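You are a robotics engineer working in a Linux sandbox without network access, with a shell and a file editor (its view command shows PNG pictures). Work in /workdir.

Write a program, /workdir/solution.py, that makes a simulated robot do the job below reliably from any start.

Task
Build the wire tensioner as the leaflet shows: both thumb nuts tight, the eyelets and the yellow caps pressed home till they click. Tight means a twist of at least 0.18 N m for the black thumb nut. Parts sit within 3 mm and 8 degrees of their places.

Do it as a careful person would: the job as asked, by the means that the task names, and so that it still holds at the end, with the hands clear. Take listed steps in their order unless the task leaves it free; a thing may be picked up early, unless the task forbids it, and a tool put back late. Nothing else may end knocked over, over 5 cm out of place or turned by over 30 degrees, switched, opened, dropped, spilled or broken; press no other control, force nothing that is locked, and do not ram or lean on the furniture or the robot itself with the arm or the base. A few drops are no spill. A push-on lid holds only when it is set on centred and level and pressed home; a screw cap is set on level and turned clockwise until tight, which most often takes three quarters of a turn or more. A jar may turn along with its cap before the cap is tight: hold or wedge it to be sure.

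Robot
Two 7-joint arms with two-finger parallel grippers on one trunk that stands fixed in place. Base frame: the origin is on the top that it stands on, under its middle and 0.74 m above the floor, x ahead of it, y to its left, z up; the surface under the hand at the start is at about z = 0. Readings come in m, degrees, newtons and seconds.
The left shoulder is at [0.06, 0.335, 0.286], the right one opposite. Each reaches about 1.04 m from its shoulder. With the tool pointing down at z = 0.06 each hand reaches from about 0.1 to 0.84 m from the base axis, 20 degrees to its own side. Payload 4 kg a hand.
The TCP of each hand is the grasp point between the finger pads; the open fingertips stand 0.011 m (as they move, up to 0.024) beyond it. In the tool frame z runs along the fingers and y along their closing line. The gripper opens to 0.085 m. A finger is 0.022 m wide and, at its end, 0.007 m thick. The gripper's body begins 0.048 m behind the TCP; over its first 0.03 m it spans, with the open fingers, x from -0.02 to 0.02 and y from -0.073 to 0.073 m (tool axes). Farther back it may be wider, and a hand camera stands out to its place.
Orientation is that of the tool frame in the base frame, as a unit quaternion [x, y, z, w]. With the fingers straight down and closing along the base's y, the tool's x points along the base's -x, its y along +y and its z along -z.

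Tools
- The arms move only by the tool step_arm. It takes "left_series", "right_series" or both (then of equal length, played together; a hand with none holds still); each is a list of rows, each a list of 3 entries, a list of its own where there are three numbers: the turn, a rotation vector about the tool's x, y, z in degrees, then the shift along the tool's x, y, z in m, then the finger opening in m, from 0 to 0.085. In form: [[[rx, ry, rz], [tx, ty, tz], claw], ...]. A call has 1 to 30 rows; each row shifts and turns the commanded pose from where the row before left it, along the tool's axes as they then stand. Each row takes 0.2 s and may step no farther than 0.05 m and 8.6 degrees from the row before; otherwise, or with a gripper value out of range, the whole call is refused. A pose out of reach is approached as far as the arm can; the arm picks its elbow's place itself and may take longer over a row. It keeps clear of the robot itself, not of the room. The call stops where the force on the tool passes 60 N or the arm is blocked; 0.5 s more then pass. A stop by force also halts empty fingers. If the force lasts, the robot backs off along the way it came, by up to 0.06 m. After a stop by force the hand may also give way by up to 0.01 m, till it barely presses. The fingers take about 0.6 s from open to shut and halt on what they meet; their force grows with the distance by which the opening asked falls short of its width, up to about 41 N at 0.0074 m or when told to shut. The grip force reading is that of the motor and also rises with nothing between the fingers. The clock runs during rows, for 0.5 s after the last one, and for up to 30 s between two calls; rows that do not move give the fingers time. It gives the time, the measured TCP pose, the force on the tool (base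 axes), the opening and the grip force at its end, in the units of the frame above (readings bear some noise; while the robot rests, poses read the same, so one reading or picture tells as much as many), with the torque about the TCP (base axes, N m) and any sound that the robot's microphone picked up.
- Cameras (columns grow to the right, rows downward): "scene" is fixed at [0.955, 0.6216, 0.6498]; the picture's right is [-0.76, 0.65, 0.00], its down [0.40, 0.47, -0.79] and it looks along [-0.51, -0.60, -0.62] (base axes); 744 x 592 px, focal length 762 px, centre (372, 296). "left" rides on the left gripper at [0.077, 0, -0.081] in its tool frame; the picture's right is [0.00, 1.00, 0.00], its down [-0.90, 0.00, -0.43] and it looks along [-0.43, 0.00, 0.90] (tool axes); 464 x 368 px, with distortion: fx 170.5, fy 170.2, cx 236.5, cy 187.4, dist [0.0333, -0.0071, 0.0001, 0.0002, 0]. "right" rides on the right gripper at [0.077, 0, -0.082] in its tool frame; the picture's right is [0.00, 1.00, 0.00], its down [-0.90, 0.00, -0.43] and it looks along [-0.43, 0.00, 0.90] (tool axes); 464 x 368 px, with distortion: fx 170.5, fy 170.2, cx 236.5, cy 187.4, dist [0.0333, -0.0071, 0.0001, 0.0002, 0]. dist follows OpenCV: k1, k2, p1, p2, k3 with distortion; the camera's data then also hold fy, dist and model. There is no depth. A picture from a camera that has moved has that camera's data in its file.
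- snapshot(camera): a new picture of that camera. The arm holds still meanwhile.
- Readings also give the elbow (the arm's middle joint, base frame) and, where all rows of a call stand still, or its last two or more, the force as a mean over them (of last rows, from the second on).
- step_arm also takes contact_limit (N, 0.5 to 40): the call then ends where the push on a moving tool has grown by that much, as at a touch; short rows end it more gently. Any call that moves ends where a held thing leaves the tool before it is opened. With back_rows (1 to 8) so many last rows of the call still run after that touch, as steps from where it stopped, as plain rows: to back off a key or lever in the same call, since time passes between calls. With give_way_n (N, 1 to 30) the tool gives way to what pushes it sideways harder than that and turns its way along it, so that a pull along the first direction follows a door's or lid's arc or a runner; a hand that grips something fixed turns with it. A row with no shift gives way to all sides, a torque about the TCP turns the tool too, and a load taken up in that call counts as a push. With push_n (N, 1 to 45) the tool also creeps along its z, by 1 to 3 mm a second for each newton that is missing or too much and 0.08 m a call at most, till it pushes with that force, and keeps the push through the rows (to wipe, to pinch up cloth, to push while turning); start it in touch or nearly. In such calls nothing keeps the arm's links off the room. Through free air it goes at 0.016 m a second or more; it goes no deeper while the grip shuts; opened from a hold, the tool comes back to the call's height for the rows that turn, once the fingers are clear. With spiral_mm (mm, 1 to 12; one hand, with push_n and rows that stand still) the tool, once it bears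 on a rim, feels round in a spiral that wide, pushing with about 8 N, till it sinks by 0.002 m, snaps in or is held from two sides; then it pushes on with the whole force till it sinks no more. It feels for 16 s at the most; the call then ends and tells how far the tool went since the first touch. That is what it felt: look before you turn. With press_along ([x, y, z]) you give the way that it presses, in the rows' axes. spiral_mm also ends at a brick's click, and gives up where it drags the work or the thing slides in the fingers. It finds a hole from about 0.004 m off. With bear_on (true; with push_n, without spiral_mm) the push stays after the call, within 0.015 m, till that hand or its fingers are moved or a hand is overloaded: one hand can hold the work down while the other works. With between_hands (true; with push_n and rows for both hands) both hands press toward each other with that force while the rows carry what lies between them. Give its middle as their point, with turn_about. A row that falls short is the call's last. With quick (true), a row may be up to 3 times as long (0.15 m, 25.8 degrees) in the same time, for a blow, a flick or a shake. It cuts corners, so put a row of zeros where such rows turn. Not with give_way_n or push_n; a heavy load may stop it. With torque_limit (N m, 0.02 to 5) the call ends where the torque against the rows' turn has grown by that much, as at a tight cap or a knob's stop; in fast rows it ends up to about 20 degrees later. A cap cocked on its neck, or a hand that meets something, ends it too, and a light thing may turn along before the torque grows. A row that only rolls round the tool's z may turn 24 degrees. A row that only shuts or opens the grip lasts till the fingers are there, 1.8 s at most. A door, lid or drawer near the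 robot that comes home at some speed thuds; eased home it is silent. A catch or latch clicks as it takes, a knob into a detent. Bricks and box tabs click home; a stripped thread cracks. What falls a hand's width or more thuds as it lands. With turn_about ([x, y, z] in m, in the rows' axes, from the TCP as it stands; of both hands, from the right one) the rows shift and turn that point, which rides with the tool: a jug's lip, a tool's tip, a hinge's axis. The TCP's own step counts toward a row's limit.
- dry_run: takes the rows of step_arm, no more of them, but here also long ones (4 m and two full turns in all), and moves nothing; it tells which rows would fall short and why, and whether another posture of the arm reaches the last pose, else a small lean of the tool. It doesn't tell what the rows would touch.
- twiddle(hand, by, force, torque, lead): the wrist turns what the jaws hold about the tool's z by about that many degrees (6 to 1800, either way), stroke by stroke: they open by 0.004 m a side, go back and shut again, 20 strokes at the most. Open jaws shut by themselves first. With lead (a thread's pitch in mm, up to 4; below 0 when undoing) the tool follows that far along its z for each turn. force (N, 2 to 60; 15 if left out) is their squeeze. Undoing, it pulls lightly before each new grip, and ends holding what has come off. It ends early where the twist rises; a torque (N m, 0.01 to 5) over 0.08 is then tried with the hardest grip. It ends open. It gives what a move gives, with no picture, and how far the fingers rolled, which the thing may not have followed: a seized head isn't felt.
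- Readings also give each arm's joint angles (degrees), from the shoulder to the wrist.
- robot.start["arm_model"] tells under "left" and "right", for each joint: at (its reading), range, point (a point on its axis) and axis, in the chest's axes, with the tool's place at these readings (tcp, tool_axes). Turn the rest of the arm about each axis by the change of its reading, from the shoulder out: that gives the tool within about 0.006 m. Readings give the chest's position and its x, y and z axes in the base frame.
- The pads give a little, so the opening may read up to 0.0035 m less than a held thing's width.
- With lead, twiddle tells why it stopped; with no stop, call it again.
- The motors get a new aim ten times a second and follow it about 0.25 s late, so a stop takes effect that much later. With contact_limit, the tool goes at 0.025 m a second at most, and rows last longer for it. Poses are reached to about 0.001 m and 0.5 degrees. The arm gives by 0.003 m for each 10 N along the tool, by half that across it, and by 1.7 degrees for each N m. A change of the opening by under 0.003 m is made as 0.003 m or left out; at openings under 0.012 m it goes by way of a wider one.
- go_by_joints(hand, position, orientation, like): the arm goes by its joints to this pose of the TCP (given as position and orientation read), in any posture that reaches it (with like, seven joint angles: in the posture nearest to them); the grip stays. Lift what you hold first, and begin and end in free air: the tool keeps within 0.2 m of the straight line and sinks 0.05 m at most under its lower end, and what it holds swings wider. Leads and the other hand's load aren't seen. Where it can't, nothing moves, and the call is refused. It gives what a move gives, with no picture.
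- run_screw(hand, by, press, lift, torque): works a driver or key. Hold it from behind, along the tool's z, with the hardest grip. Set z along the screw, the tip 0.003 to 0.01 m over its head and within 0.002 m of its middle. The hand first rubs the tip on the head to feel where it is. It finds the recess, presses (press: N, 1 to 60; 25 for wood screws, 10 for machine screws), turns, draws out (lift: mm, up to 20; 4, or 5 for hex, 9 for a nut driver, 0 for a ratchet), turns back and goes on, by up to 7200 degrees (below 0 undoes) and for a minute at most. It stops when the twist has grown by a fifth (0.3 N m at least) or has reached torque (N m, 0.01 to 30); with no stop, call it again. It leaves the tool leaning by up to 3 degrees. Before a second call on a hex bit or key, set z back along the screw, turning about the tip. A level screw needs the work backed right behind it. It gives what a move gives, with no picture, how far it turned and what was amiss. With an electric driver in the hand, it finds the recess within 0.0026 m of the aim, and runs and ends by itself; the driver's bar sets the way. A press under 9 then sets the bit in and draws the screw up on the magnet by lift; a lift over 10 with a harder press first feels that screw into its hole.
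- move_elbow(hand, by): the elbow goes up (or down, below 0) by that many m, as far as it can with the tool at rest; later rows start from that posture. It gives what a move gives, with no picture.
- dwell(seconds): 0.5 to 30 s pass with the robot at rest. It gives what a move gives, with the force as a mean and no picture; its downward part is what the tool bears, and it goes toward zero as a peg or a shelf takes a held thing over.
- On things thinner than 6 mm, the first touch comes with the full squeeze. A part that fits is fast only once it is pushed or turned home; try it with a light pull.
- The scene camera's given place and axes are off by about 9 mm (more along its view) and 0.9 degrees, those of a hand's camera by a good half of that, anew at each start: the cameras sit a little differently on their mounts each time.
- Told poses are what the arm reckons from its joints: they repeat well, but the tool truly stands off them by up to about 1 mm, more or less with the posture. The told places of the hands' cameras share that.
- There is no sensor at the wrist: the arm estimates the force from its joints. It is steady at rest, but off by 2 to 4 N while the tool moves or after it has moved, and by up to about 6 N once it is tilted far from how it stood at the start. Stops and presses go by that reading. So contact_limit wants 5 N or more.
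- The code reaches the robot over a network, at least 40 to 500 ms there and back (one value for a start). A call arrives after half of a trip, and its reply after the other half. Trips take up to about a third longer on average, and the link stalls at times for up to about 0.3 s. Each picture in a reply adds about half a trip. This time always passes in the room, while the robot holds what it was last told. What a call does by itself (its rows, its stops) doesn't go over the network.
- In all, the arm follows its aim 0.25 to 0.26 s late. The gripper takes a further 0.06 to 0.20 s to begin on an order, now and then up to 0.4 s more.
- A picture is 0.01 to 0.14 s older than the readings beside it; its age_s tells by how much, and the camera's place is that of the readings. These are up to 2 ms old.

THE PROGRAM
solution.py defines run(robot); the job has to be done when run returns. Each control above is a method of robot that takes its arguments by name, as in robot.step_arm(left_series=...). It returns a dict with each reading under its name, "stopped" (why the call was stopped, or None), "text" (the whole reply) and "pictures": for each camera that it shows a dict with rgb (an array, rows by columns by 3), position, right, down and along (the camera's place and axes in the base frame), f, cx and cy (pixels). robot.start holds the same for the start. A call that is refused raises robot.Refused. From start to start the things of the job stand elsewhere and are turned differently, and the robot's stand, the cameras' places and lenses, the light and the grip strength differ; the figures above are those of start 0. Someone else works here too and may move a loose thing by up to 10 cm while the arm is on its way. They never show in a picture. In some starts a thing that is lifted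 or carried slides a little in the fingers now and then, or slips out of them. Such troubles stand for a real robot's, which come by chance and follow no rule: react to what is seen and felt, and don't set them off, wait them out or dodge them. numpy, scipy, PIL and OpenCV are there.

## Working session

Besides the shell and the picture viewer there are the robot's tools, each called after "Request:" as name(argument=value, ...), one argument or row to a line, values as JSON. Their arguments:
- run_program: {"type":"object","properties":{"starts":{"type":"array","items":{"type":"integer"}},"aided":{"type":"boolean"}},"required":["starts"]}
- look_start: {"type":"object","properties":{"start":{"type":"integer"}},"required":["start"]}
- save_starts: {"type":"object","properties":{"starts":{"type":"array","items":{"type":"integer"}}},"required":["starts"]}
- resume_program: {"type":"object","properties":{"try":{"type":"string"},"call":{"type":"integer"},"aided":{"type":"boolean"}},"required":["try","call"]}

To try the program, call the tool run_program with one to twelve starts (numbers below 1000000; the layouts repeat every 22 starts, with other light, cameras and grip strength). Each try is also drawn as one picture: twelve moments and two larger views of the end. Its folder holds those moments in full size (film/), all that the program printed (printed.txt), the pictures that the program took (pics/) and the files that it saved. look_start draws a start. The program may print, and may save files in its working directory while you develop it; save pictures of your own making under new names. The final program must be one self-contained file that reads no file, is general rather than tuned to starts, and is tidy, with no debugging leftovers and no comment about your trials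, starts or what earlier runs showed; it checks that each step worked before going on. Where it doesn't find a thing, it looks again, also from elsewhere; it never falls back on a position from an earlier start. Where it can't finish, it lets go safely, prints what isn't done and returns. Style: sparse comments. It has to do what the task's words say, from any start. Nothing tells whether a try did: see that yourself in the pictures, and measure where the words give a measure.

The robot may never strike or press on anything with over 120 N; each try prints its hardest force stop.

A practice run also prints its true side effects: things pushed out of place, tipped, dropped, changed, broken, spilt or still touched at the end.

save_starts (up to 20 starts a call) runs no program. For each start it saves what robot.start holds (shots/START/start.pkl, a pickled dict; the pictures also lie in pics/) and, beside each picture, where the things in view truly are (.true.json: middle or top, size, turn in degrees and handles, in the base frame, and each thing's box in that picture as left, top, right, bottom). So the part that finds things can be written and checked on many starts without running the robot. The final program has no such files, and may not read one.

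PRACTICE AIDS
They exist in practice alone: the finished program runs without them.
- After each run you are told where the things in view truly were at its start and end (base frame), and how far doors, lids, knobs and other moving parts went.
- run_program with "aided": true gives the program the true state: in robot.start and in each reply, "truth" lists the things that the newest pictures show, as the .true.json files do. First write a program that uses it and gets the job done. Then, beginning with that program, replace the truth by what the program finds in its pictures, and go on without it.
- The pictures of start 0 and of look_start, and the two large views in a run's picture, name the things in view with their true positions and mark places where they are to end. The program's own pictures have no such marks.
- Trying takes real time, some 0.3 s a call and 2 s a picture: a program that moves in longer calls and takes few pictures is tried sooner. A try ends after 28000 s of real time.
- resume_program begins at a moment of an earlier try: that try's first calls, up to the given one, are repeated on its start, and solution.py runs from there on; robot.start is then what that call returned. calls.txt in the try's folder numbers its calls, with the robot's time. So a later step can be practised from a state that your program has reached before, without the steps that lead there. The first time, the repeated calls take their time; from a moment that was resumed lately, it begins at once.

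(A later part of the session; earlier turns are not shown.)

```bash
cd /workdir && grep -n "def " src/e_job.py && sed -n '/def centre_lever/,/^def run/p' src/e_job.py; tail -40 runs/070_start278/calls.txt | cut -c1-260
```

```text
7:def approach(poses, step=None):
18:    def __init__(self, robot, bench):
24:    def other(self, arm):
27:    def is_parked(self, arm):
30:    def around(self, arm, radii, swings, heights, tilts=(0,)):
38:    def choose_parking(self):
46:    def wariness(self, arm, stages):
51:    def room(self, arm, postures, hand, others, without=None):
59:    def effort(self, arm, stages, opening, target=None):
73:    def grip_efforts(self, arm, poses, choices, step=None, target=None):
82:    def look_down(self, arm, pose):
89:    def clearance(self, arm, sweeps):
94:    def detours(self, arm, start, end, need):
96:        def nearest(postures, branches):
119:    def clear_route(self, arm, goal, onward):
143:    def travel(self, arm, goal, then=None):
149:    def swing_over(self, arm, goal):
154:    def retrace(self, arm):
163:    def fly(self, arm, goal, onward):
187:    def park(self, arm):
195:    def rise(self, arm):
224:    def pose(self):
229:    def __init__(self, robot):
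241:    def look(self, arm):
247:    def scene(self):
250:    def survey(self, found, focus, spread=.45):
273:    def views_of_plate(self, arm, place):
290:    def views_round(self, thing, size):
316:    def locate_plate(self, arm, play):
333:    def follow_plate(self, arm):
350:    def find_plate_again(self, arm):
358:    def miss(self, place):
362:    def examine(self, thing, name):
380:    def take_stock(self, name, enough):
382:        def count():
393:    def search(self, name, known):
402:    def get_bearings(self):
427:    def seat_efforts(self, arm, step, choices):
431:    def picks(self, step):
453:    def choose_pick(self, step):
474:    def drags(self, thing):
492:    def drag(self, thing):
514:    def balk(self, arm, pose, reason):
519:    def aim_at(self, pick):
542:    def take(self, pick):
575:    def set_aside(self, arm, step):
612:    def thread_on(self, arm, step, seated):
628:    def insert(self, arm, step):
657:    def write_off(self, step):
662:    def shows_on_seat(self, step, view):
667:    def confirm(self, step):
676:    def go_over(self, step, choices, yaws=range(0, 360, 15), whole_turn=False):
696:    def tighten(self, step):
700:        def level_with_nut():
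704:        def twiddle(by, **options):
731:    def push_home(self, step):
746:    def centre_lever(self):
767:    def tidy_hands(self, step):
782:    def put_on(self, step):
792:    def attempt(self, step):
808:    def finish(self):
823:def persist(action, tries):
833:def run(robot):
    def centre_lever(self):
        """The dancer arm has play on its pins: fingers that shut across it bring its tip to the middle."""
        bench, choices = self.bench, grips(22, (0, -20, 20, 35), floor=3)
        arm, seated = self.go_over(LEVER_TIP, choices, yaws=(-20, 0, 20, 160, 180, 200))
        above = arm.aim
        for _ in range(2):
            if not arm.is_at(seated):
                arm.feel(seated)
        if not arm.is_at(seated):
            self.balk(arm, seated, f'something is in the way of the fingers at the {LEVER_TIP.name}')
        arm.move(seated, within=.4 * MM)
        arm.set_claw(0)
        held = abs(arm.opening - KINDS['cap'].width * MM) < 3.5 * MM
        arm.set_claw(choices[0].opening)
        arm.move(above)
        bench.lever = LEVER_SEAT
        self.pilot.look_down(arm, above)
        self.follow_plate(arm)
        if not held or abs(yaw_of(inv(LEVER_SEAT) @ bench.lever)) > 1.8:
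            raise Retry(f'the {LEVER_TIP.name} is not in its place')

    def tidy_hands(self, step):
        """After a mishap: up, and rid of whatever is held."""
        for arm in self.arms:
            if arm.load and (arm.has_lost_load() or arm.is_caught()):
                if norm((arm.pose @ arm.load.pose - self.bench.seat(step))[:2, 3]) < 8 * MM:
                    self.bench.fitted.append(step)
                self.miss(arm.pose)
                arm.let_go()
            self.pilot.rise(arm)
            if self.plate_moved and not self.pilot.is_parked(arm):
                self.find_plate_again(arm)
            if arm.load:
                arm.load.sure = False
                self.set_aside(arm, step)

    def put_on(self, step):
        for _ in range(5):
            pick = self.choose_pick(step)
            self.take(pick)
            if pick.direct:
                self.tries[pick.arm, step] += 1
                return self.insert(pick.arm, step)
            self.set_aside(pick.arm, step)
        raise Retry(f'found no grip with which to fit the {step.name}')

    def attempt(self, step):
        self.bench.slack = 0.
        self.tidy_hands(step)
        if step is LEVER_TIP:
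            return self.centre_lever()
        if step not in self.bench.fitted:
            self.put_on(step)
        if step.kind == 'nut':
            self.tighten(step)
        elif step.kind in CLICKING:
            for _ in range(3):
                if step not in self.clicked:
                    self.push_home(step)
        else:
            self.confirm(step)

    def finish(self):
        for arm in self.arms:
            if arm.load:
                with suppress(Retry):
                    self.tidy_hands(STEPS[len(self.bench.fitted)])
            if arm.load:
                with suppress(Retry):
                    arm.feel(raised(arm.pose, -arm.pose[2, 3]))
                arm.let_go()
        for arm in self.arms:
            with suppress(Retry):
                if not self.pilot.is_parked(arm):
                    self.pilot.park(arm)


def persist(action, tries):
    for _ in range(tries):
        try:
            action()
            return True
        except (Retry, ValueError, cv2.error) as trouble:
            print(trouble)
    return False


def run(robot):
541 1041.6 s step_arm
542 1044.1 s step_arm
543 1045.4 s step_arm
544 1045.6 s snapshot
545 1046.6 s step_arm
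546 1047.7 s step_arm
547 1047.9 s dry_run
548 1050.0 s step_arm
549 1050.2 s snapshot
550 1050.5 s dry_run
551 1051.6 s step_arm
552 1052.5 s step_arm
553 1053.4 s step_arm
554 1054.3 s step_arm
555 1056.3 s step_arm
556 1057.2 s step_arm
557 1058.1 s step_arm
558 1059.0 s step_arm
559 1059.9 s step_arm
560 1060.8 s step_arm
561 1061.7 s step_arm
562 1062.8 s step_arm
563 1063.7 s step_arm
564 1064.6 s step_arm
565 1064.8 s dry_run
566 1067.1 s step_arm
567 1067.3 s snapshot
568 1067.7 s dry_run
569 1069.1 s step_arm
570 1071.6 s step_arm
571 1072.5 s step_arm
572 1073.4 s step_arm
573 1074.7 s step_arm
574 1075.8 s step_arm
575 1076.7 s step_arm
576 1076.9 s dry_run
577 1078.9 s step_arm
578 1079.1 s snapshot
579 1079.5 s dry_run
580 1084.3 s step_arm
```

```bash
cd /workdir && sed -n '1,6p;205,360p' src/e_job.py; sed -n '676,745p;833,870p' src/e_job.py
```

```text
# ---------------------------------------------------------------- getting about

NO_HAND = np.empty((0, 4))


            arm.move(arm.pose @ frame(z=-50 * MM))


# ---------------------------------------------------------------- the job

# At first these parts only settle a little into their place: by at least this much more than beside it.
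SHALLOW = {'pad': .7 * MM, 'nut': MM, 'eyelet': MM}


@dataclass
class Pick:
    arm: Arm
    thing: Thing
    grip: Grip
    turn: np.ndarray
    direct: bool
    effort: float

    @property
    def pose(self):
        return self.thing.pose @ self.turn @ self.grip.pose


class Builder:
    def __init__(self, robot):
        self.robot, self.bench = robot, Bench()
        self.pilot = Pilot(robot, self.bench)
        self.arms = self.pilot.arms
        self.plate_moved = False
        self.lost_at = self.searched = None
        self.balks = 0
        self.shown, self.clicked = [], []
        self.tries, self.slides, self.turned = Counter(), Counter(), Counter()

    # ---- looking

    def look(self, arm):
        view = arm.view()
        self.plate_moved |= self.bench.plate is not None and plate_has_left(view, self.bench.plate)
        self.shown = self.bench.note(view, arm.held_in(view))
        return view

    def scene(self):
        return View(self.robot.snapshot(camera='scene')['pictures']['scene'])

    def survey(self, found, focus, spread=.45):
        """Looks from place after place, each showing the most of what is unseen near the focus."""
        bench, views, options = self.bench, [], []
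        for arm in self.arms:
            poses = self.pilot.around(arm, [.3, .42, .54, .66], np.arange(-100, 61, 20), [.16, .26], [-15, 0, 25])
            for pose in poses[self.pilot.effort(arm, poses[None], .085) < 2.5]:
                eye = pose @ arm.camera
                pixels = arm.first_view.project(bench.cells, eye)
                near = norm(bench.cells - eye[:3, 3], axis=1) < min(.5, 1.7 * eye[2, 3])
                options.append((arm, pose, near & arm.first_view.shows(pixels, 15) & (pixels[:, 1] < 210)))
        away = np.where(distance_to(bench.fixtures(), bench.cells) > 0, norm(bench.cells - focus, axis=1), np.inf)
        for k in range(16):
            if found(views) or not options:
                break
            likely = np.exp(-(away / min(spread + .04 * k, .45)) ** 2)
            gains = [(bench.unseen * likely)[cells].sum() / (1 + gap(arm.pose, pose) + self.pilot.is_parked(arm))
                     for arm, pose, cells in options]
            arm, pose, _ = options.pop(int(np.argmax(gains)))
            with suppress(Retry):
                self.pilot.travel(arm, pose)
                views.append(self.look(arm))
        return views

    def views_of_plate(self, arm, place):
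        """Pictures from all round the wrist's range."""
        heading, tilt, away = grid(np.arange(0, 360, 15), [0, 20], [.25, .32])
        poses = tool_frame(*place[:3, 3], heading, tilt) @ frame(.18 * away - .077, 0, .081 - away)
        effort = self.pilot.effort(arm, poses[None], .085) + 5 * away
        rolls = np.degrees(arm.chain.posture(poses)[:, 6])
        views = []
        for i, roll in enumerate(np.array([115, 40, -40, -115]) * (1 if arm.joints[6] > 0 else -1)):
            choice = effort + abs(rolls - roll) / 15 + abs(tilt - 20 * (i % 2)) / 20
            choice[~np.isfinite(effort)] = np.inf
            if np.isfinite(choice.min()):
                effort[choice.argmin()] = np.inf
                with suppress(Retry):
                    self.pilot.travel(arm, poses[choice.argmin()])
                    views.append(arm.view())
        return views

    def views_round(self, thing, size):
        """Close, slanting pictures of a thing from three sides."""
        middle, options, views = thing.middle, [], []
        circle = np.arange(0, 360, 30)
        bearing, heading, tilt, away = grid(circle, circle, [0, 20], np.add([.16, .21], .6 * size))
        sides = frame(yaw=bearing, pitch=38)[:, :3, 2]
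        rays = middle + sides * np.linspace(.03, .15, 13)[:, None, None]
        hidden = np.clip(6 - distance_to(self.bench.solids(thing), rays).min(0) / (2 * MM), 0, 14)
        eyes = frame(*(middle + away[:, None] * sides).T) @ tool_frame(0, 0, 0, heading, tilt)
        for arm in self.arms:
            poses = eyes @ frame(*-arm.camera[:3, 3])
            pixels = arm.first_view.project(middle[None], poses @ arm.camera)[:, 0]
            effort = self.pilot.effort(arm, poses[None], arm.claw) + 20 * away + hidden + self.pilot.is_parked(arm)
            effort[~arm.first_view.shows(pixels, 70) | (pixels[:, 1] > 180)] = np.inf
            options.append((np.sort(effort)[:60].clip(0, 20).sum(), arm, poses, effort))
        _, arm, poses, effort = min(options, key=lambda option: option[0])
        for _ in range(5):
            best = np.argmin(effort + norm(turn(arm.pose, poses), axis=1) / 90)
            if len(views) == 3 or np.isinf(effort[best]):
                break
            effort += 8 * np.maximum(np.cos(np.radians(bearing - bearing[best])) + .2, 0)
            with suppress(Retry):
                self.pilot.travel(arm, poses[best])
                views.append(self.look(arm))
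        return views

    def locate_plate(self, arm, play):
        """Finds the plate exactly, and on it how the hand's camera sits."""
        views = self.views_of_plate(arm, self.bench.plate)
        rough = find_plate(views) if views else None
        if rough is None:
            raise Retry('the plate is not to be seen')
        tries = [fit(views, PLATE_OUTLINE, rough @ frame(yaw=yaw), (12, 8, 5, 3, 2, 1.5, 1.5), play=play)
                 for yaw in (0, 180)]
        plate, support, mount = max(tries, key=lambda result: result[1])
        if support < .4:
            raise Retry('the plate is not to be made out')
        self.bench.plate, self.plate_moved, arm.mount = plate, False, mount
        for view in views:
            view.remount(mount)
            self.bench.note(view, arm.held_in(view))
        return views

    def follow_plate(self, arm):
        """A picture for work on the plate, which is measured anew in it."""
        view, bench = self.look(arm), self.bench
        beside_hand = shrunk(view.image.max(2) > 70, 5) | shrunk(view.ground, 3)
        outline = PLATE_OUTLINE[view.read(beside_hand, carry(bench.plate, PLATE_OUTLINE[:, :3]))[0]]
        rough = fit([view], outline, bench.plate, (12, 6, 3))[0]
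        plate, support, mount = fit([view], outline, rough, (2, 1.5), play=.25)
        if self.plate_moved or support < .35:
            self.plate_moved = True
            raise Retry('the plate is not where it was')
        bench.plate = plate
        view.remount(mount)
        if any(step.kind == 'lever' for step in bench.fitted):
            lever, support = fit([view], KINDS['lever'].outline, plate @ LEVER_SEAT, (3, 2, 1.5))
            bench.lever = inv(plate) @ lever if support > .3 else bench.lever
        return view

    def find_plate_again(self, arm):
        try:
            self.locate_plate(arm, play=.25)
        except Retry:
            rough = find_plate([self.scene()])
            self.bench.plate = self.bench.plate if rough is None else rough
            raise

    def miss(self, place):
        """Notes where a part was last, so that a fresh search begins there."""
        self.lost_at, self.searched = place, None
    def go_over(self, step, choices, yaws=range(0, 360, 15), whole_turn=False):
        """Brings an empty hand over a fitted part; returns it and its pose for work there."""
        upright = frame(yaw=np.array(yaws))
        if step.kind == 'eyelet':
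            upright = frame(pitch=-90) @ frame(6.5 * MM) @ upright
        options = []
        for arm, grip in product(self.arms, choices):
            efforts = self.pilot.grip_efforts(arm, self.bench.seat(step) @ upright, [grip], step)[0]
            efforts += grip.penalty + .4 * self.pilot.is_parked(arm) + 4 * whole_turn * np.isinf(efforts).mean()
            options.append((efforts.min(), arm, upright[efforts.argmin()] @ grip.pose))
        effort, arm, hold = min(options, key=lambda option: option[0])
        if np.isinf(effort):
            raise Retry(f'the {step.name} is out of reach')
        arm.claw = choices[0].opening
        self.pilot.look_down(arm, approach(self.bench.seat(step) @ hold, step)[0])
        self.follow_plate(arm)
        above, seated = approach(self.bench.seat(step) @ hold, step)
        self.pilot.travel(arm, above, seated)
        return arm, seated

    def tighten(self, step):
        grip = KINDS['nut'].fitting[0]
        arm, seated = self.go_over(step, [grip], whole_turn=True)

        def level_with_nut():
            left_to_go = np.clip(step.rest - self.turned[step] / 360 * THREAD_PITCH * MM, 0, step.rest)
            arm.move(frame(*(raised(seated, left_to_go + MM) - arm.pose)[:3, 3]) @ arm.pose)

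        def twiddle(by, **options):
            level_with_nut()
            reply = arm.call('twiddle', hand=arm.side, by=by, lead=np.sign(by) * THREAD_PITCH, **options)
            self.turned[step] += reply['fingers rolled']
            return 'torque' in (arm.stopped or '')

        level_with_nut()
        arm.set_claw(0)
        width = arm.opening
        arm.set_claw(grip.opening)
        if abs(width - grip.width) > 4 * MM:
            self.turned[step] = 0
            self.write_off(step)
        tight = 0
        for call in range(8):
            tight = tight + 1 if twiddle(90 if tight else 800, torque=.3) else 0
            if tight == 2:
                break
            if tight and self.turned[step] < 360 and call < 2:
                # It binds at the top of the thread: back off and start anew.
                twiddle(-180)
                tight = 0
        arm.set_claw(grip.opening)
        arm.move(raised(arm.pose, .07))
        if tight < 2:
            raise Retry(f'the {step.name} is not tight')

    def push_home(self, step):
        """Presses a part that has not clicked with the shut fingertips."""
        top = 20 if step.kind == 'eyelet' else 14
        arm, seated = self.go_over(step, pushes(top))
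        arm.set_claw(0)
        arm.clicked = False
        arm.feel(raised(seated, -MM))
        arm.press(52, seated[2, 3] - 5 * MM)
        depth = seated[2, 3] - arm.pose[2, 3]
        arm.move(raised(arm.pose, .06))
        if arm.clicked:
            self.clicked.append(step)
        elif depth > 3.5 * MM:
            self.write_off(step)

def run(robot):
    builder = Builder(robot)
    left = STEPS + [LEVER_TIP]
    if persist(builder.get_bearings, 3):
        while left and persist(lambda: builder.attempt(left[0]), 24):
            left.pop(0)
    builder.finish()
    left = [step for step in STEPS if step.kind in CLICKING and step not in builder.clicked + left] + left
    print('not done: ' + ', '.join(step.name for step in left) if left else 'the tensioner is built')
```

```bash
cd /workdir && cat src/d_bench.py; cat mkh.py; cat devlog.py; cat build.sh
```

```text
# ---------------------------------------------------------------- what is known of the table

ARM_BASES = np.array([(.06, .335), (.06, -.335)])
ROBOT = [(frame(), [cylinder(0, 0, 50, 0, 110), block(-22, 0, 176, 60, 82, 108)], 6 * MM),
         (frame(-.015, 0, .1, pitch=-15.7), [cylinder(0, 0, 26, 0, 650)], 15 * MM),
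         (frame(), [cylinder(*base / MM, 47, 0, 300) for base in ARM_BASES], 12 * MM)]
BEHIND = [(frame(), [block(-660, 0, 1000, 3000, -100, 120)], 0)]
SLACKS = (0., 2 * MM, 4 * MM, 6 * MM)


class Bench:
    def __init__(self):
        self.plate = self.leaflet = self.sought = None
        self.lever = LEVER_SEAT
        self.things, self.fitted = [], []
        self.slack = 0.
        x, y = grid(np.arange(-.2, 1.08, .025), np.arange(-.7, .71, .025))
        self.cells = np.c_[x, y, 0 * x]
        self.unseen = np.ones(len(x))
        self.bare = np.zeros(len(x), bool)
        self.footholds = list(ARM_BASES)

    def seat(self, step):
        base = self.plate @ self.lever if step.on_lever else self.plate
        return base @ (self.lever if step.kind == 'lever' else step.seat)

    def fixtures(self, slack=0.):
        """The robot's own body, the room behind it, the leaflet and the wall at its back."""
        robot = [(pose, prisms, max(margin - slack, 6 * MM)) for pose, prisms, margin in ROBOT] + BEHIND
        if self.leaflet is None:
            return robot
        face = self.leaflet @ frame(pitch=-LEAFLET_SLOPE)
        wall = frame(yaw=90 * round(yaw_of(self.leaflet) / 90))
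        back = wall[:2, 0]
        wall = wall @ frame(max(self.leaflet[:2, 3] @ back + LEAFLET_DEPTH * MM, (ARM_BASES @ back).max() + .11))
        return robot + [
            (face, [block(LEAFLET_FACE / 2, 0, LEAFLET_FACE, LEAFLET_WIDTH, -5, 0)], 12 * MM - slack),
            (self.leaflet, [block(LEAFLET_DEPTH / 2, 0, LEAFLET_DEPTH, LEAFLET_WIDTH, 0, 4)], 8 * MM - slack),
            (wall, [block(1000, 0, 2000, 6000, -100, 3000)], 10 * MM)]

    def solids(self, without=None):
        """Everything to keep clear of; `slack` comes off the margins where a part is hemmed in."""
        solids = [(thing.pose, thing.prisms, MM + .008 * thing.seen_from - self.slack * (1 if thing.kind else 2))
                  for thing in self.things if thing is not without]
        if self.plate is not None:
            solids += [(self.plate, PLATE, .5 * MM)] + self.built()
        return solids + self.fixtures(self.slack)

    def built(self):
        return [(self.seat(step), KINDS[step.kind].prisms, 0) for step in self.fitted]

    def above_ground(self, points):
        return np.minimum(points[..., 2], distance_to([(self.plate, [block(0, 0, 300, 150, -50, 12)], 0)], points))

    def ground_at(self, point):
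        on_plate = self.plate is not None and distance_to([(self.plate, PLATE[:1], 0)], point * (1, 1, 0)) < 3 * MM
        return PLATE_TOP if on_plate else 0.

    def is_loose(self, thing, view, held):
        """Whether a sighting is neither of the plate's own, nor of the robot's, nor of a held or fitted part."""
        expected = (self.sought and thing.colour == KINDS[self.sought].colour
                    or thing.kind and any(old.kind and old.covers(thing) for old in self.things))
        fixtures = self.fixtures(SLACKS[-1] if expected else 0.)
        if distance_to(fixtures, thing.pose[:3, 3]) < 0 or thing.is_raised and not expected:
            return False
        ray = np.linspace(raised(thing.pose, thing.prisms[0][6] / 2)[:3, 3], view.eye, 120)
        parts = ([(KINDS[name], pose, .2 * KINDS[name].length * MM) for name, pose in held]
                 + [(KINDS[step.kind], self.seat(step), 0) for step in self.fitted])
        alike = [(pose, kind.prisms, margin) for kind, pose, margin in parts
                 if kind.colour == thing.colour or not thing.kind]
        return distance_to(alike, ray).min() > (6 if thing.is_raised else 2) * MM

    def sightings(self, view, held):
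        """The loose things in a picture; a part that has gone missing is also sought where it touches others."""
        known = [thing for thing in self.things if thing.askew or self.sought and thing.kind and thing.checked]
        cut = [thing.solid for thing in known]
        if self.sought:
            cut += [(self.plate, PLATE[1:] + LABELS, 0)] + self.built() + ROBOT
        things = sight(view, self.ground_at, cut)
        if self.sought:
            touching = [new for new in seek(view, self.sought, self.ground_at)
                        if not any(thing.kind and thing.covers(new) for thing in things + known)]
            things = sight(view, self.ground_at, cut + [thing.solid for thing in touching]) + touching
        parts = [thing for thing in things if thing.kind]
        things = [thing for thing in things if thing.kind or not any(part.covers(thing) for part in parts)]
        return [thing for thing in things if self.is_loose(thing, view, held)]

    def note(self, view, held):
        """Brings the list of things up to date; returns those that the picture shows."""
        shown = []
        for new in self.sightings(view, held):
            same = [old for old in self.things if old not in shown and old.covers(new)]
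            if same:
                new = min(same, key=lambda old: gap(old.pose, new.pose)).merge(new)
            else:
                self.things.append(new)
            shown.append(new)

        def bare(points, size):
            values, seen = view.read(shrunk(view.ground, size), points)
            seen &= norm(points - view.eye, axis=-1) < min(.55, 1.9 * view.eye[2])
            return values & seen, seen

        def is_stale(old):
            return (bare(old.middle[None], 7)[0][0]
                    or not old.askew and any(new.kind and new.seen_from < .3 and old.covers(new) for new in shown))

        empty, seen = bare(self.cells, 11)
        self.unseen *= np.where(empty, 0, np.where(seen, .6, 1))
        self.bare |= empty
        self.things = [thing for thing in self.things if thing in shown or not is_stale(thing)]
        self.sort_lookalikes()
        return shown

    def wanted(self, kind):
        return sum(step.kind == kind and step not in self.fitted for step in STEPS)

    def of_kind(self, kind):
        return [thing for thing in self.things if thing.kind == kind]

    def sort_lookalikes(self):
        """Steel looks darker than a pad from some side or other; the grip tells for sure."""
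        unsure = sorted((thing for thing in self.things if thing.kind in LOOKALIKE and not thing.felt),
                        key=lambda thing: thing.whiteness)
        discs = self.wanted('disc') - sum(thing.felt for thing in self.of_kind('disc'))
        pads = self.wanted('pad') - sum(thing.felt for thing in self.of_kind('pad'))
        for i, thing in enumerate(unsure):
            whole = len(unsure) >= discs + pads or min(discs, pads) <= 0
            thing.kind = 'disc' if (i < discs if whole else thing.whiteness < .9) else 'pad'
            thing.prisms = KINDS[thing.kind].prisms

    def lies_free(self, thing):
        feet = carry(thing.pose, KINDS[thing.kind].outline[:, :3] * (1, 1, 0))
        apart = thing.felt or distance_to(self.solids(thing)[:-len(self.fixtures())], feet).min() > 0
        return apart and thing.support > .55 and not thing.askew

    def strokes(self, thing):
        """Ways to slide a part toward the open and within reach, on its top and then from behind: the places where
        the fingertips may begin, the likeliest first, and how they go from there."""
        body = carry(thing.pose, corners(KINDS[thing.kind].body))
        top, foot = (np.r_[thing.middle[:2], z] for z in (body[:, 2].max(), self.ground_at(thing.middle) + 3 * MM))
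        ways = frame(yaw=np.arange(0, 360, 15))[:, :3, 0]
        lanes = top - (0, 0, 3 * MM) + np.linspace(0, 40 * MM, 5)[:, None, None] * ways
        room = distance_to(self.solids(), lanes) - 2 * np.maximum(norm(lanes, axis=2) - .8, 0)
        gains = room.mean(0) - room[0]
        best = ways[gains.argmax()]
        yield True, top + np.outer([0, 2.5 * MM, 5 * MM], best), 25 * MM * best
        for i in np.argsort(-gains)[:(gains > 0).sum()]:
            behind = foot + (((body - foot) @ ways[i]).min() - 14 * MM) * ways[i]
            yield False, behind + np.outer([0, 4, -4, 8, -8], np.cross(ways[i], (0, 0, MM))), 50 * MM * ways[i]

    def free_spots(self, radius):
        """Places seen bare, with that much room, between things that are known to stand on the table."""
        cells = self.cells[self.bare]
        cells = cells[Delaunay(self.footholds).find_simplex(cells[:, :2]) >= 0]
        room = distance_to(self.solids(), cells + (0, 0, 5 * MM))
        return cells[room > min(radius, room.max() - 10 * MM)]

"""mkh.py START x y yaw BODYFILE: dev build + resume harness with the finished plate"""
import sys,pickle,subprocess
subprocess.run(['./build.sh','dev'])
n,x,y,yaw,body=sys.argv[1:]
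m=pickle.load(open(f'shots/{n}/start.pkl','rb'))['arm_model']
open('solution.py','a').write(f'''

def run(robot):
    start = dict(robot.start); start['arm_model'] = {m!r}
    start['pictures'] = {{c: robot.snapshot(camera=c)['pictures'][c] for c in ('left', 'right', 'scene')}}
    robot.start = start
    b = Builder(robot); bench = b.bench
    bench.leaflet = find_leaflet([b.scene()]); b.pilot.choose_parking()
    bench.plate = frame({x}, {y}, 0, {yaw}); bench.fitted = list(STEPS); b.clicked = list(STEPS)
    def tell(tag):
        t = robot.snapshot(camera='scene').get('truth') or []
        for a in b.arms: t = t + (robot.snapshot(camera=a.side).get('truth') or [])
        t = {{(x['name'], tuple(x['centre'])): x for x in t}}.values()
        print(tag, [(x['name'][-6:], x['centre'], x['yaw']) for x in t if 'dancer' in x['name'] or 'plate' in x['name'] or 'cap' in x['name'] and x['centre'][2] > .038 or 'pulley' in x['name'] and x['centre'][2] > .025])
    tell('start')
    for arm in b.arms: b.locate_plate(arm, play=1.)
'''+open(body).read())


# ---- development log
import sys, time, functools, os, pickle, traceback
_log = open('log.txt','w',buffering=1)
_state = {'t': 0, 'n': 0, 't0': time.time(), 'views': [], 'truth': None}
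_print = print
def L(*a): _print(f"[{_state['n']} {_state['t']:.0f}s]", *a, file=_log)
def print(*a): L('!!', *a); _log is sys.stdout or _print(f"[{_state['t']:.0f}]", *a)
def P(T): return f"({T[0,3]*1e3:.1f},{T[1,3]*1e3:.1f},{T[2,3]*1e3:.1f} y{yaw_of(T):.1f})"
def TP(T): return f"({T[0,3]*1e3:.0f},{T[1,3]*1e3:.0f},{T[2,3]*1e3:.0f} h{yaw_of(T):.0f} t{np.degrees(np.arcsin(T[2,0])):.0f})"
def wrap(cls, name, before=None, after=None):
    f = getattr(cls, name)
    @functools.wraps(f)
    def g(*a, **k):
        if before: before(*a, **k)
        r = f(*a, **k)
        if after: after(r, *a, **k)
        return r
    setattr(cls, name, g)
def _call(r, arm, control, **k):
    _state['t'] = r['time']; _state['n'] += 1
    if r.get('truth'): _state['truth'] = r['truth']
    extra = [x[:150] for x in r['text'].split('\n') if x and not (control == 'move_elbow' and 'reach' in x) and not x.startswith(('left_', 'right_', 'time', 'chest', 'left joints', 'right joints'))]
    _press.append((arm.pose[2, 3], arm.force[2]))
    extra = [x for x in extra if 'changed by as much' not in x and 'so far' not in x]
    if extra or control != 'step_arm' or abs(arm.force[2]) > 40:
        L('   ', control, {a: b for a, b in k.items() if a in ('contact_limit', 'push_n', 'by')}, P(arm.pose), 'F', r[arm.side + '_ft_force'], 'op', arm.opening, 'q', np.degrees(arm.joints).round().astype(int).tolist() if control != 'step_arm' or any('reach' in e for e in extra) else '', [e.replace('the force on the tool changed by as much as was asked', 'TOUCH').split('; the comm')[0] for e in extra])
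wrap(Arm, 'call', after=_call)
wrap(Arm, 'allows', after=lambda r, arm, poses: r or L('    dry run refused', TP(poses[-1]), arm.robot.dry_run(**{arm.side + '_series': arm.rows(poses[::-(len(poses) // 31 + 1)][::-1])})['text'][:260]))
wrap(Pilot, 'fly', after=lambda r, s, arm, *a: L('  flew', arm.side, TP(arm.pose), np.degrees(arm.joints).round().astype(int).tolist()))
wrap(Builder, 'attempt', before=lambda s, step: L('STEP', step.name, 'real', round(time.time() - _state['t0'])))
wrap(Builder, 'choose_pick', after=lambda p, s, step: L('  pick', p.arm.side, p.thing.kind, P(p.thing.pose), TP(p.pose), 'direct' if p.direct else 'aside', f'e{p.effort:.1f} s{p.thing.support:.2f} w{p.thing.whiteness:.2f}'))
wrap(Builder, 'take', after=lambda r, s, p: L('  took', P(p.thing.pose), f's{p.thing.support:.2f} op {p.arm.opening*1e3:.1f}', 'in hand', ((p.arm.load.pose - inv(p.grip.pose))[:3, 3] * 1e3).round(1)))
_dabs = []
wrap(Arm, 'dab', after=lambda r, arm, place: _dabs.append(f"{(arm.pose - _state['seated'])[0,3]*1e3:.1f},{(arm.pose - _state['seated'])[1,3]*1e3:.1f}:{r*1e3:.1f}/{arm.force[2]:.0f}"))
wrap(Arm, 'search', after=lambda r, arm, *a: (L('    search', r, ' '.join(_dabs)), _dabs.clear()))
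wrap(Builder, 'thread_on', before=lambda s, arm, step, seated: _state.update(seated=seated), after=lambda r, s, arm, step, seated: L('    threaded', r, ((arm.pose - seated)[:3, 3] * 1e3).round(1), 'rest', step.rest * 1e3, 'entry', round(step.entry * 1e3, 1)))
wrap(Arm, 'feel', after=lambda r, arm, goal: L('    feel', 'touch' if arm.stopped else 'free', ((arm.pose - goal)[:3, 3] * 1e3).round(1), 'F', arm.force[2]))
_press = []
wrap(Arm, 'press', before=lambda arm, *a: _press.clear(), after=lambda r, arm, force, floor: L('    press', force, arm.clicked, ' '.join(f'{(z - floor) * 1e3:.1f}/{f:.0f}' for z, f in _press)))
def _height(s, step, view):
    seat = s.bench.seat(step); pose, support = fit([view], KINDS[step.kind].outline, seat, (2, 1.5), (2,), any_tone=True)
    return f'{(pose - seat)[2, 3] * 1e3:.1f}({support:.2f})'
wrap(Builder, 'shows_on_seat', after=lambda r, s, step, v: L('    height', _height(s, step, v) + ('' if r else '!')))
wrap(Builder, 'follow_plate', after=lambda r, s, arm: L('    plate', P(s.bench.plate), _true_plate(), 'uncovered', (r.ground & arm.load.pixels).sum() if arm.load else '', 'lever', P(inv(LEVER_SEAT) @ s.bench.lever) if s.bench.lever is not LEVER_SEAT else ''))
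wrap(Builder, 'locate_plate', after=lambda r, s, arm, *a, **k: L('  located', len(r), P(s.bench.plate), (arm.mount[:3] * 1e3).round(1), np.degrees(arm.mount[3:]).round(2)))
wrap(Builder, 'get_bearings', after=lambda r, s: L('BEARINGS', s.bench.leaflet is not None and P(s.bench.leaflet), '; '.join(f'{t.kind or t.colour} {t.pose[0,3]*1e3:.0f},{t.pose[1,3]*1e3:.0f}' for t in s.bench.things)))
wrap(Builder, 'set_aside', after=lambda r, s, arm, step: L('  aside', TP(arm.pose)))
wrap(Arm, 'let_go', before=lambda arm: L('    let go, part at', P(arm.pose @ arm.load.pose)))

wrap(Builder, 'examine', after=lambda r, s, t, name: L('  examined', name, '->', t.kind, P(t.pose), 'askew' if t.askew else '', f'tilt {np.degrees(np.arccos(t.pose[2, 2].clip(-1, 1))):.0f} doubt {t.doubt}', [(x['name'][-8:], x['centre'], x['tilt']) for x in _state['truth'] or () if norm(t.middle - x['centre']) < .03]))
wrap(Builder, 'search', before=lambda s, name, known: L('  search for', name, known))
def _true_plate(): return [(t['centre'][:2], t['yaw']) for t in _state['truth'] or () if 'plate' in t['name']]
def _view(arm):
    r = arm.robot.snapshot(camera=arm.side); _state['n'] += 1; _state['truth'] = r.get('truth')
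    if _log is not sys.stdout:
        p = dict(r['pictures'][arm.side]); p['rgb'] = cv2.imencode('.png', p['rgb'])[1]
        with open('views.pkl', 'ab') as f: pickle.dump(dict(n=_state['n'], side=arm.side, picture=p, mount=arm.mount, pose=arm.pose, load=arm.load and (arm.load.kind, arm.load.pose), truth=r.get('truth'), where=[s.name for s in traceback.extract_stack()[-12:] if s.name != 'g']), f)
    return View(r['pictures'][arm.side], arm.mount)
Arm.view = _view
wrap(Builder, 'scene', after=lambda r, s: _state.update(n=_state['n'] + 1))
_drags = Builder.drags
def _logged(s, t):
    for x in _drags(s, t):
        L('  stroke', x[0].side, 'top' if x[3] else 'behind', TP(x[1]), f'r{np.degrees(np.arcsin(x[1][2, 1])):.0f}', (x[2][:2, 3] * 1e3).round(), 'slack', s.bench.slack); yield x
Builder.drags = _logged
#!/bin/sh
cd /workdir; cat src/a_geometry.py src/b_vision.py src/c_arm.py src/d_bench.py src/e_job.py > vt.py
if [ "$1" = dev ]; then cat vt.py devlog.py > solution.py; elif [ "$1" = clean ]; then cp vt.py solution.py; fi
```

```bash
cd /workdir && sed -n '/^class View/,/^def /p' src/b_vision.py; sed -n '/^def edge/,$p' src/b_vision.py | tail -90; grep -n "LEVER" src/*.py; grep -n "'lever'" src/a_geometry.py; ls runs/070_start278/pics | sort -n | tail -8
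```

```text
class View:
    """One picture with its camera, sorted into table, plate, coloured things and black, grey or white ones.
    `mount` corrects the camera's told place."""

    def __init__(self, picture, mount=None):
        self.image = balanced(np.asarray(picture['rgb'], np.float32))
        self.told = frame_from(picture['position'], [picture['right'], picture['down'], picture['along']])
        self.focal = np.array([picture['f'], picture.get('fy', picture['f'])])
        self.centre = np.array([picture['cx'], picture['cy']])
        self.lens = np.array(picture.get('dist', np.zeros(5)), float)
        self.size = np.array(self.image.shape[1::-1])
        self.remount(np.zeros(6) if mount is None else mount)
        r, g, b = cv2.split(cv2.GaussianBlur(self.image, (0, 0), .6))
        tinted = .8 * np.maximum(g, b) - r > 8
        self.green, self.blue = tinted & (g > b), tinted & (b > 1.2 * g)
        self.ground = self.green | self.blue
        self.warm = ~tinted & ((r - g > .12 * r + 8) | (g - b > .35 * g + 15) | (r - g > 18) & (b > g + 4))
        self.plain = ~tinted & ~self.warm
        self.white = min(255, 1.7 * np.median(g[self.green])) if self.green.any() else 238.

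    def remount(self, mount):
        self.mount, self.pose = mount, self.told @ nudge(mount)
        self.eye = self.pose[:3, 3]

    def project(self, points, pose=None):
        local = carry(inv(self.pose if pose is None else pose), points)
        x, y = np.moveaxis(local[..., :2] / np.maximum(local[..., 2:], 1e-6), -1, 0)
        k1, k2, p1, p2 = self.lens[:4]
        r2 = x * x + y * y
        radial = 1 + k1 * r2 + k2 * r2 * r2
        bent = np.stack([x * radial + 2 * p1 * x * y + p2 * (r2 + 2 * x * x),
                         y * radial + p1 * (r2 + 2 * y * y) + 2 * p2 * x * y], -1)
        return np.where(r2[..., None] < 4.5, bent * self.focal + self.centre, -1e4)

    def shows(self, pixels, border=2):
        return ((pixels > border) & (pixels < self.size - 1 - border)).all(-1)

    def on_plane(self, pixels, z):
        matrix = np.array([[self.focal[0], 0, self.centre[0]], [0, self.focal[1], self.centre[1]], [0, 0, 1]])
        flat = cv2.undistortPoints(np.asarray(pixels, float).reshape(-1, 1, 2), matrix, self.lens)[:, 0]
        rays = np.c_[flat, np.ones(len(flat))] @ self.pose[:3, :3].T
        return self.eye + rays * (z - self.eye[2]) / np.minimum(rays[:, 2:], -1e-3)

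    def read(self, image, points):
        """The image's values where the points appear, and whether they do."""
        pixels = self.project(points)
        column, row = np.clip(pixels.round().astype(int), 0, self.size - 1).T
        return image[row, column], self.shows(pixels)

    def shape(self, prisms, pose):
        """The pixels that a part covers."""
        shape = np.zeros(self.ground.shape, np.uint8)
        for prism in prisms:
            top = rim(prism, LIGHT)[:, :3]
            pixels = self.project(carry(pose, np.vstack([top, top - (0, 0, prism[6] - prism[5])])))
            pixels = pixels[pixels[:, 0] > -1e4]
            if len(pixels):
                cv2.fillConvexPoly(shape, cv2.convexHull(pixels.round().astype(np.int32)), 1)
        return shape > 0

    def margin(self, kind, pose):
        """The pixels just inside the contour of a part."""
        shape = self.shape(kind.prisms, pose)
        return (shrunk(shape, 5) > shrunk(shape, 17)) & shrunk(self.plain if kind.colour == 'plain' else self.warm, 5)

    def is_glare(self, blob):
        """Whether a blob fades into the green round it, as a lamp's reflection on the floor does."""
        pale = self.image[..., 0] / (self.image[..., 1] + 1)
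        near, wide = (pale[(shrunk(~blob, 5) & self.green) > shrunk(~blob, size)] for size in (11, 25))
        return len(near) > 0 and np.median(near) - np.percentile(wide, 20) > .055

    def whiteness(self, mask):
        return np.percentile(self.image[mask][:, 0], 70) / self.white

    def edges(self, outline, pose, reach, any_tone=False):
        """For each outline sample in view: its point, the edge found across it, the edge's normal, a weight."""
        normals = outline[:, 3:6] @ pose[:3, :3].T
        facing = ((self.eye - carry(pose, outline[:, :3])) * normals).sum(1) > 0
        local = outline[:, :3] - np.outer(facing * outline[:, 6], (0, 0, 1))
        points = carry(pose, local)
        pixels = self.project(points)
        along = self.project(points + 1e-4 * np.cross(pose[:3, 2], normals)) - pixels
        across = along[:, ::-1] * (1, -1) / (norm(along, axis=1, keepdims=True) + 1e-12)
        across *= np.sign(((self.project(points + 1e-4 * normals) - pixels) * across).sum(1, keepdims=True))
        offsets = np.arange(-reach - 1.5, reach + 1.51, .25)
        lines = (pixels[:, None] + offsets[:, None] * across[:, None]).astype(np.float32)
        profile = cv2.remap(self.image, lines[..., 0], lines[..., 1], cv2.INTER_CUBIC)
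        steps = profile[:, :-8] - profile[:, 8:]
        steps = norm(steps, axis=2) if any_tone else (steps * outline[:, None, 7:]).sum(2)
        peak = steps.argmax(1)
        inner = np.clip(peak, 2, steps.shape[1] - 3)
        before, at, after = (steps[np.arange(len(steps)), inner + k] for k in (-2, 0, 2))
        offset = offsets[4:-4][inner] + .25 * (before - after) / np.minimum(before - 2 * at + after, -1e-6)
        weight = (peak == inner) * (at > 14) * np.where(facing & (outline[:, 6] > 0), .5, 1.)
        seen = self.shows(pixels, reach + 2)
        return local[seen], (pixels + offset[:, None] * across)[seen], across[seen], weight[seen]


def fit(views, outline, pose, reaches, free=(0, 1, 5), play=0., any_tone=False):
src/a_geometry.py:292:    body = [block(1, 0, 85, 16, 0, 8), cylinder(-41.5, 0, 10, 0, 10), cylinder(LEVER_PIN, 0, 8, 0, 11)]
src/a_geometry.py:296:    moving += grips(6, TILTS, range(0, 360, 30), x=LEVER_PIN, floor=13.5, penalty=2.)
src/a_geometry.py:297:    marks = bore(-41.5, 10) + bore(-11.5, 8) + [(LEVER_PIN, z, 0) for z in (20, 28)]
src/a_geometry.py:298:    pinches = [(x, 0, 8, 0, 16) for x in (-17, 0, 20)] + [(LEVER_PIN, 19, 32, 90, 6)]
src/a_geometry.py:299:    return Kind('orange', 103, 16, body + [cylinder(LEVER_PIN, 0, 3, 0, 32)], outline, frame()[None],
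src/a_geometry.py:303:LEVER_PIN, THREAD_PITCH = 43.5, 1.
src/a_geometry.py:347:LEVER_SEAT = frame(PIVOT[0] * MM, PIVOT[1] * MM, PLATE_TOP, -55) @ frame(41.5 * MM)
src/a_geometry.py:358:    Step('dancer arm', 'lever', LEVER_SEAT, 18 * MM),
src/a_geometry.py:360:    on_post('pulley on the dancer arm', 'pulley', (LEVER_PIN, 0), 11, 32, on_lever=True),
src/a_geometry.py:363:    on_post('cap on the dancer arm', 'cap', (LEVER_PIN, 0), 23, 32, 1.6, on_lever=True),
src/a_geometry.py:365:LEVER_TIP = replace(STEPS[-1], name='tip of the dancer arm', seat=LEVER_SEAT @ STEPS[-1].seat, on_lever=False)
src/d_bench.py:15:        self.lever = LEVER_SEAT
src/e_job.py:346:            lever, support = fit([view], KINDS['lever'].outline, plate @ LEVER_SEAT, (3, 2, 1.5))
src/e_job.py:749:        arm, seated = self.go_over(LEVER_TIP, choices, yaws=(-20, 0, 20, 160, 180, 200))
src/e_job.py:755:            self.balk(arm, seated, f'something is in the way of the fingers at the {LEVER_TIP.name}')
src/e_job.py:761:        bench.lever = LEVER_SEAT
src/e_job.py:764:        if not held or abs(yaw_of(inv(LEVER_SEAT) @ bench.lever)) > 1.8:
src/e_job.py:765:            raise Retry(f'the {LEVER_TIP.name} is not in its place')
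src/e_job.py:795:        if step is LEVER_TIP:
src/e_job.py:835:    left = STEPS + [LEVER_TIP]
310:    'lever': lever_kind(),
358:    Step('dancer arm', 'lever', LEVER_SEAT, 18 * MM),
594_right.json
594_right.png
599_right.json
599_right.png
617_right.json
617_right.png
628_right.json
628_right.png
```

```bash
cd /workdir && python lastpics.py 070_start272 070_start273 070_start277 070_start278 070_start275 070_start276; sed -n '/^def approach/,/^class Pilot/p;/def look_down/,/def clearance/p' src/e_job.py; sed -n '/    def move/,/    def dab/p' src/c_arm.py; sed -n '/^def grips/,/^def pushes/p' src/a_geometry.py
```

```text
def approach(poses, step=None):
    """Where the hand starts straight down and where it works; on the table, first where it stops to look."""
    if step:
        return np.stack([raised(poses, max(step.entry + 10 * MM, 25 * MM)), poses])
    near = poses @ frame(25 * MM * poses[..., 2, 0], 0, 25 * MM * poses[..., 2, 2])
    return np.stack([raised(poses @ frame(z=-40 * MM), 40 * MM), near, poses])


class Pilot:
    def look_down(self, arm, pose):
        """Goes above the pose, turned as little as lets the camera see the plate steeply."""
        heading, tilt, rise = grid(yaw_of(pose) + np.arange(-180, 180, 30), [-30, -15, 0, 15, 30, 40], [.055, .11])
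        poses = tool_frame(*pose[:2, 3], pose[2, 3] + rise, heading, tilt)
        dislike = norm(turn(pose, poses), axis=1) / 20 + 20 * rise + np.maximum(-tilt, 0) / 2
        self.travel(arm, poses[np.argmin(self.effort(arm, poses[None], arm.opening) + dislike)])

    def clearance(self, arm, sweeps):
    def move(self, goal, within=2.5 * MM):
        """Goes straight through free air, and mends what it misses."""
        for _ in range(3):
            self.play(line(self.aim, goal))
            self.aim = between(self.aim, self.pose, .6 if self.is_at(goal) else 1)
            if self.stopped or self.is_at(goal, within):
                break
        if self.stopped or not self.is_at(goal):
            raise Retry(f'the {self.side} hand did not get there: {self.stopped or "out of reach"}')

    def feel(self, goal):
        """Goes slowly toward the goal, as far as the first touch."""
        start = self.aim
        self.play(line(start, goal, 3 * MM), contact_limit=6)
        if self.stopped:
            way = goal[:3, 3] - start[:3, 3]
            self.aim = between(start, goal, (self.pose - start)[:3, 3] @ way / (way @ way))

    def dab(self, place):
def grips(width, tilts=(0,), headings=(0,), x=0., floor=1.7, penalty=0.):
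    """Grips round the upright line through `x`, the pads' lowest corner at `floor`; given in mm."""
    found = []
    for heading, tilt in zip(*grid(headings, tilts)):
        sine, cosine = np.sin(np.radians(tilt)), np.cos(np.radians(tilt))
        ahead, height = 13 * MM * sine * cosine, (floor + 11 * abs(sine)) * MM
        tips = frame(x * MM, yaw=heading) @ tool_frame(ahead, 0, height, 0, tilt)
        found.append(Grip(tips @ frame(z=-tip_length(width * MM)), width * MM, penalty + (tilt / 50) ** 2))
    return found


def pushes(top):
```

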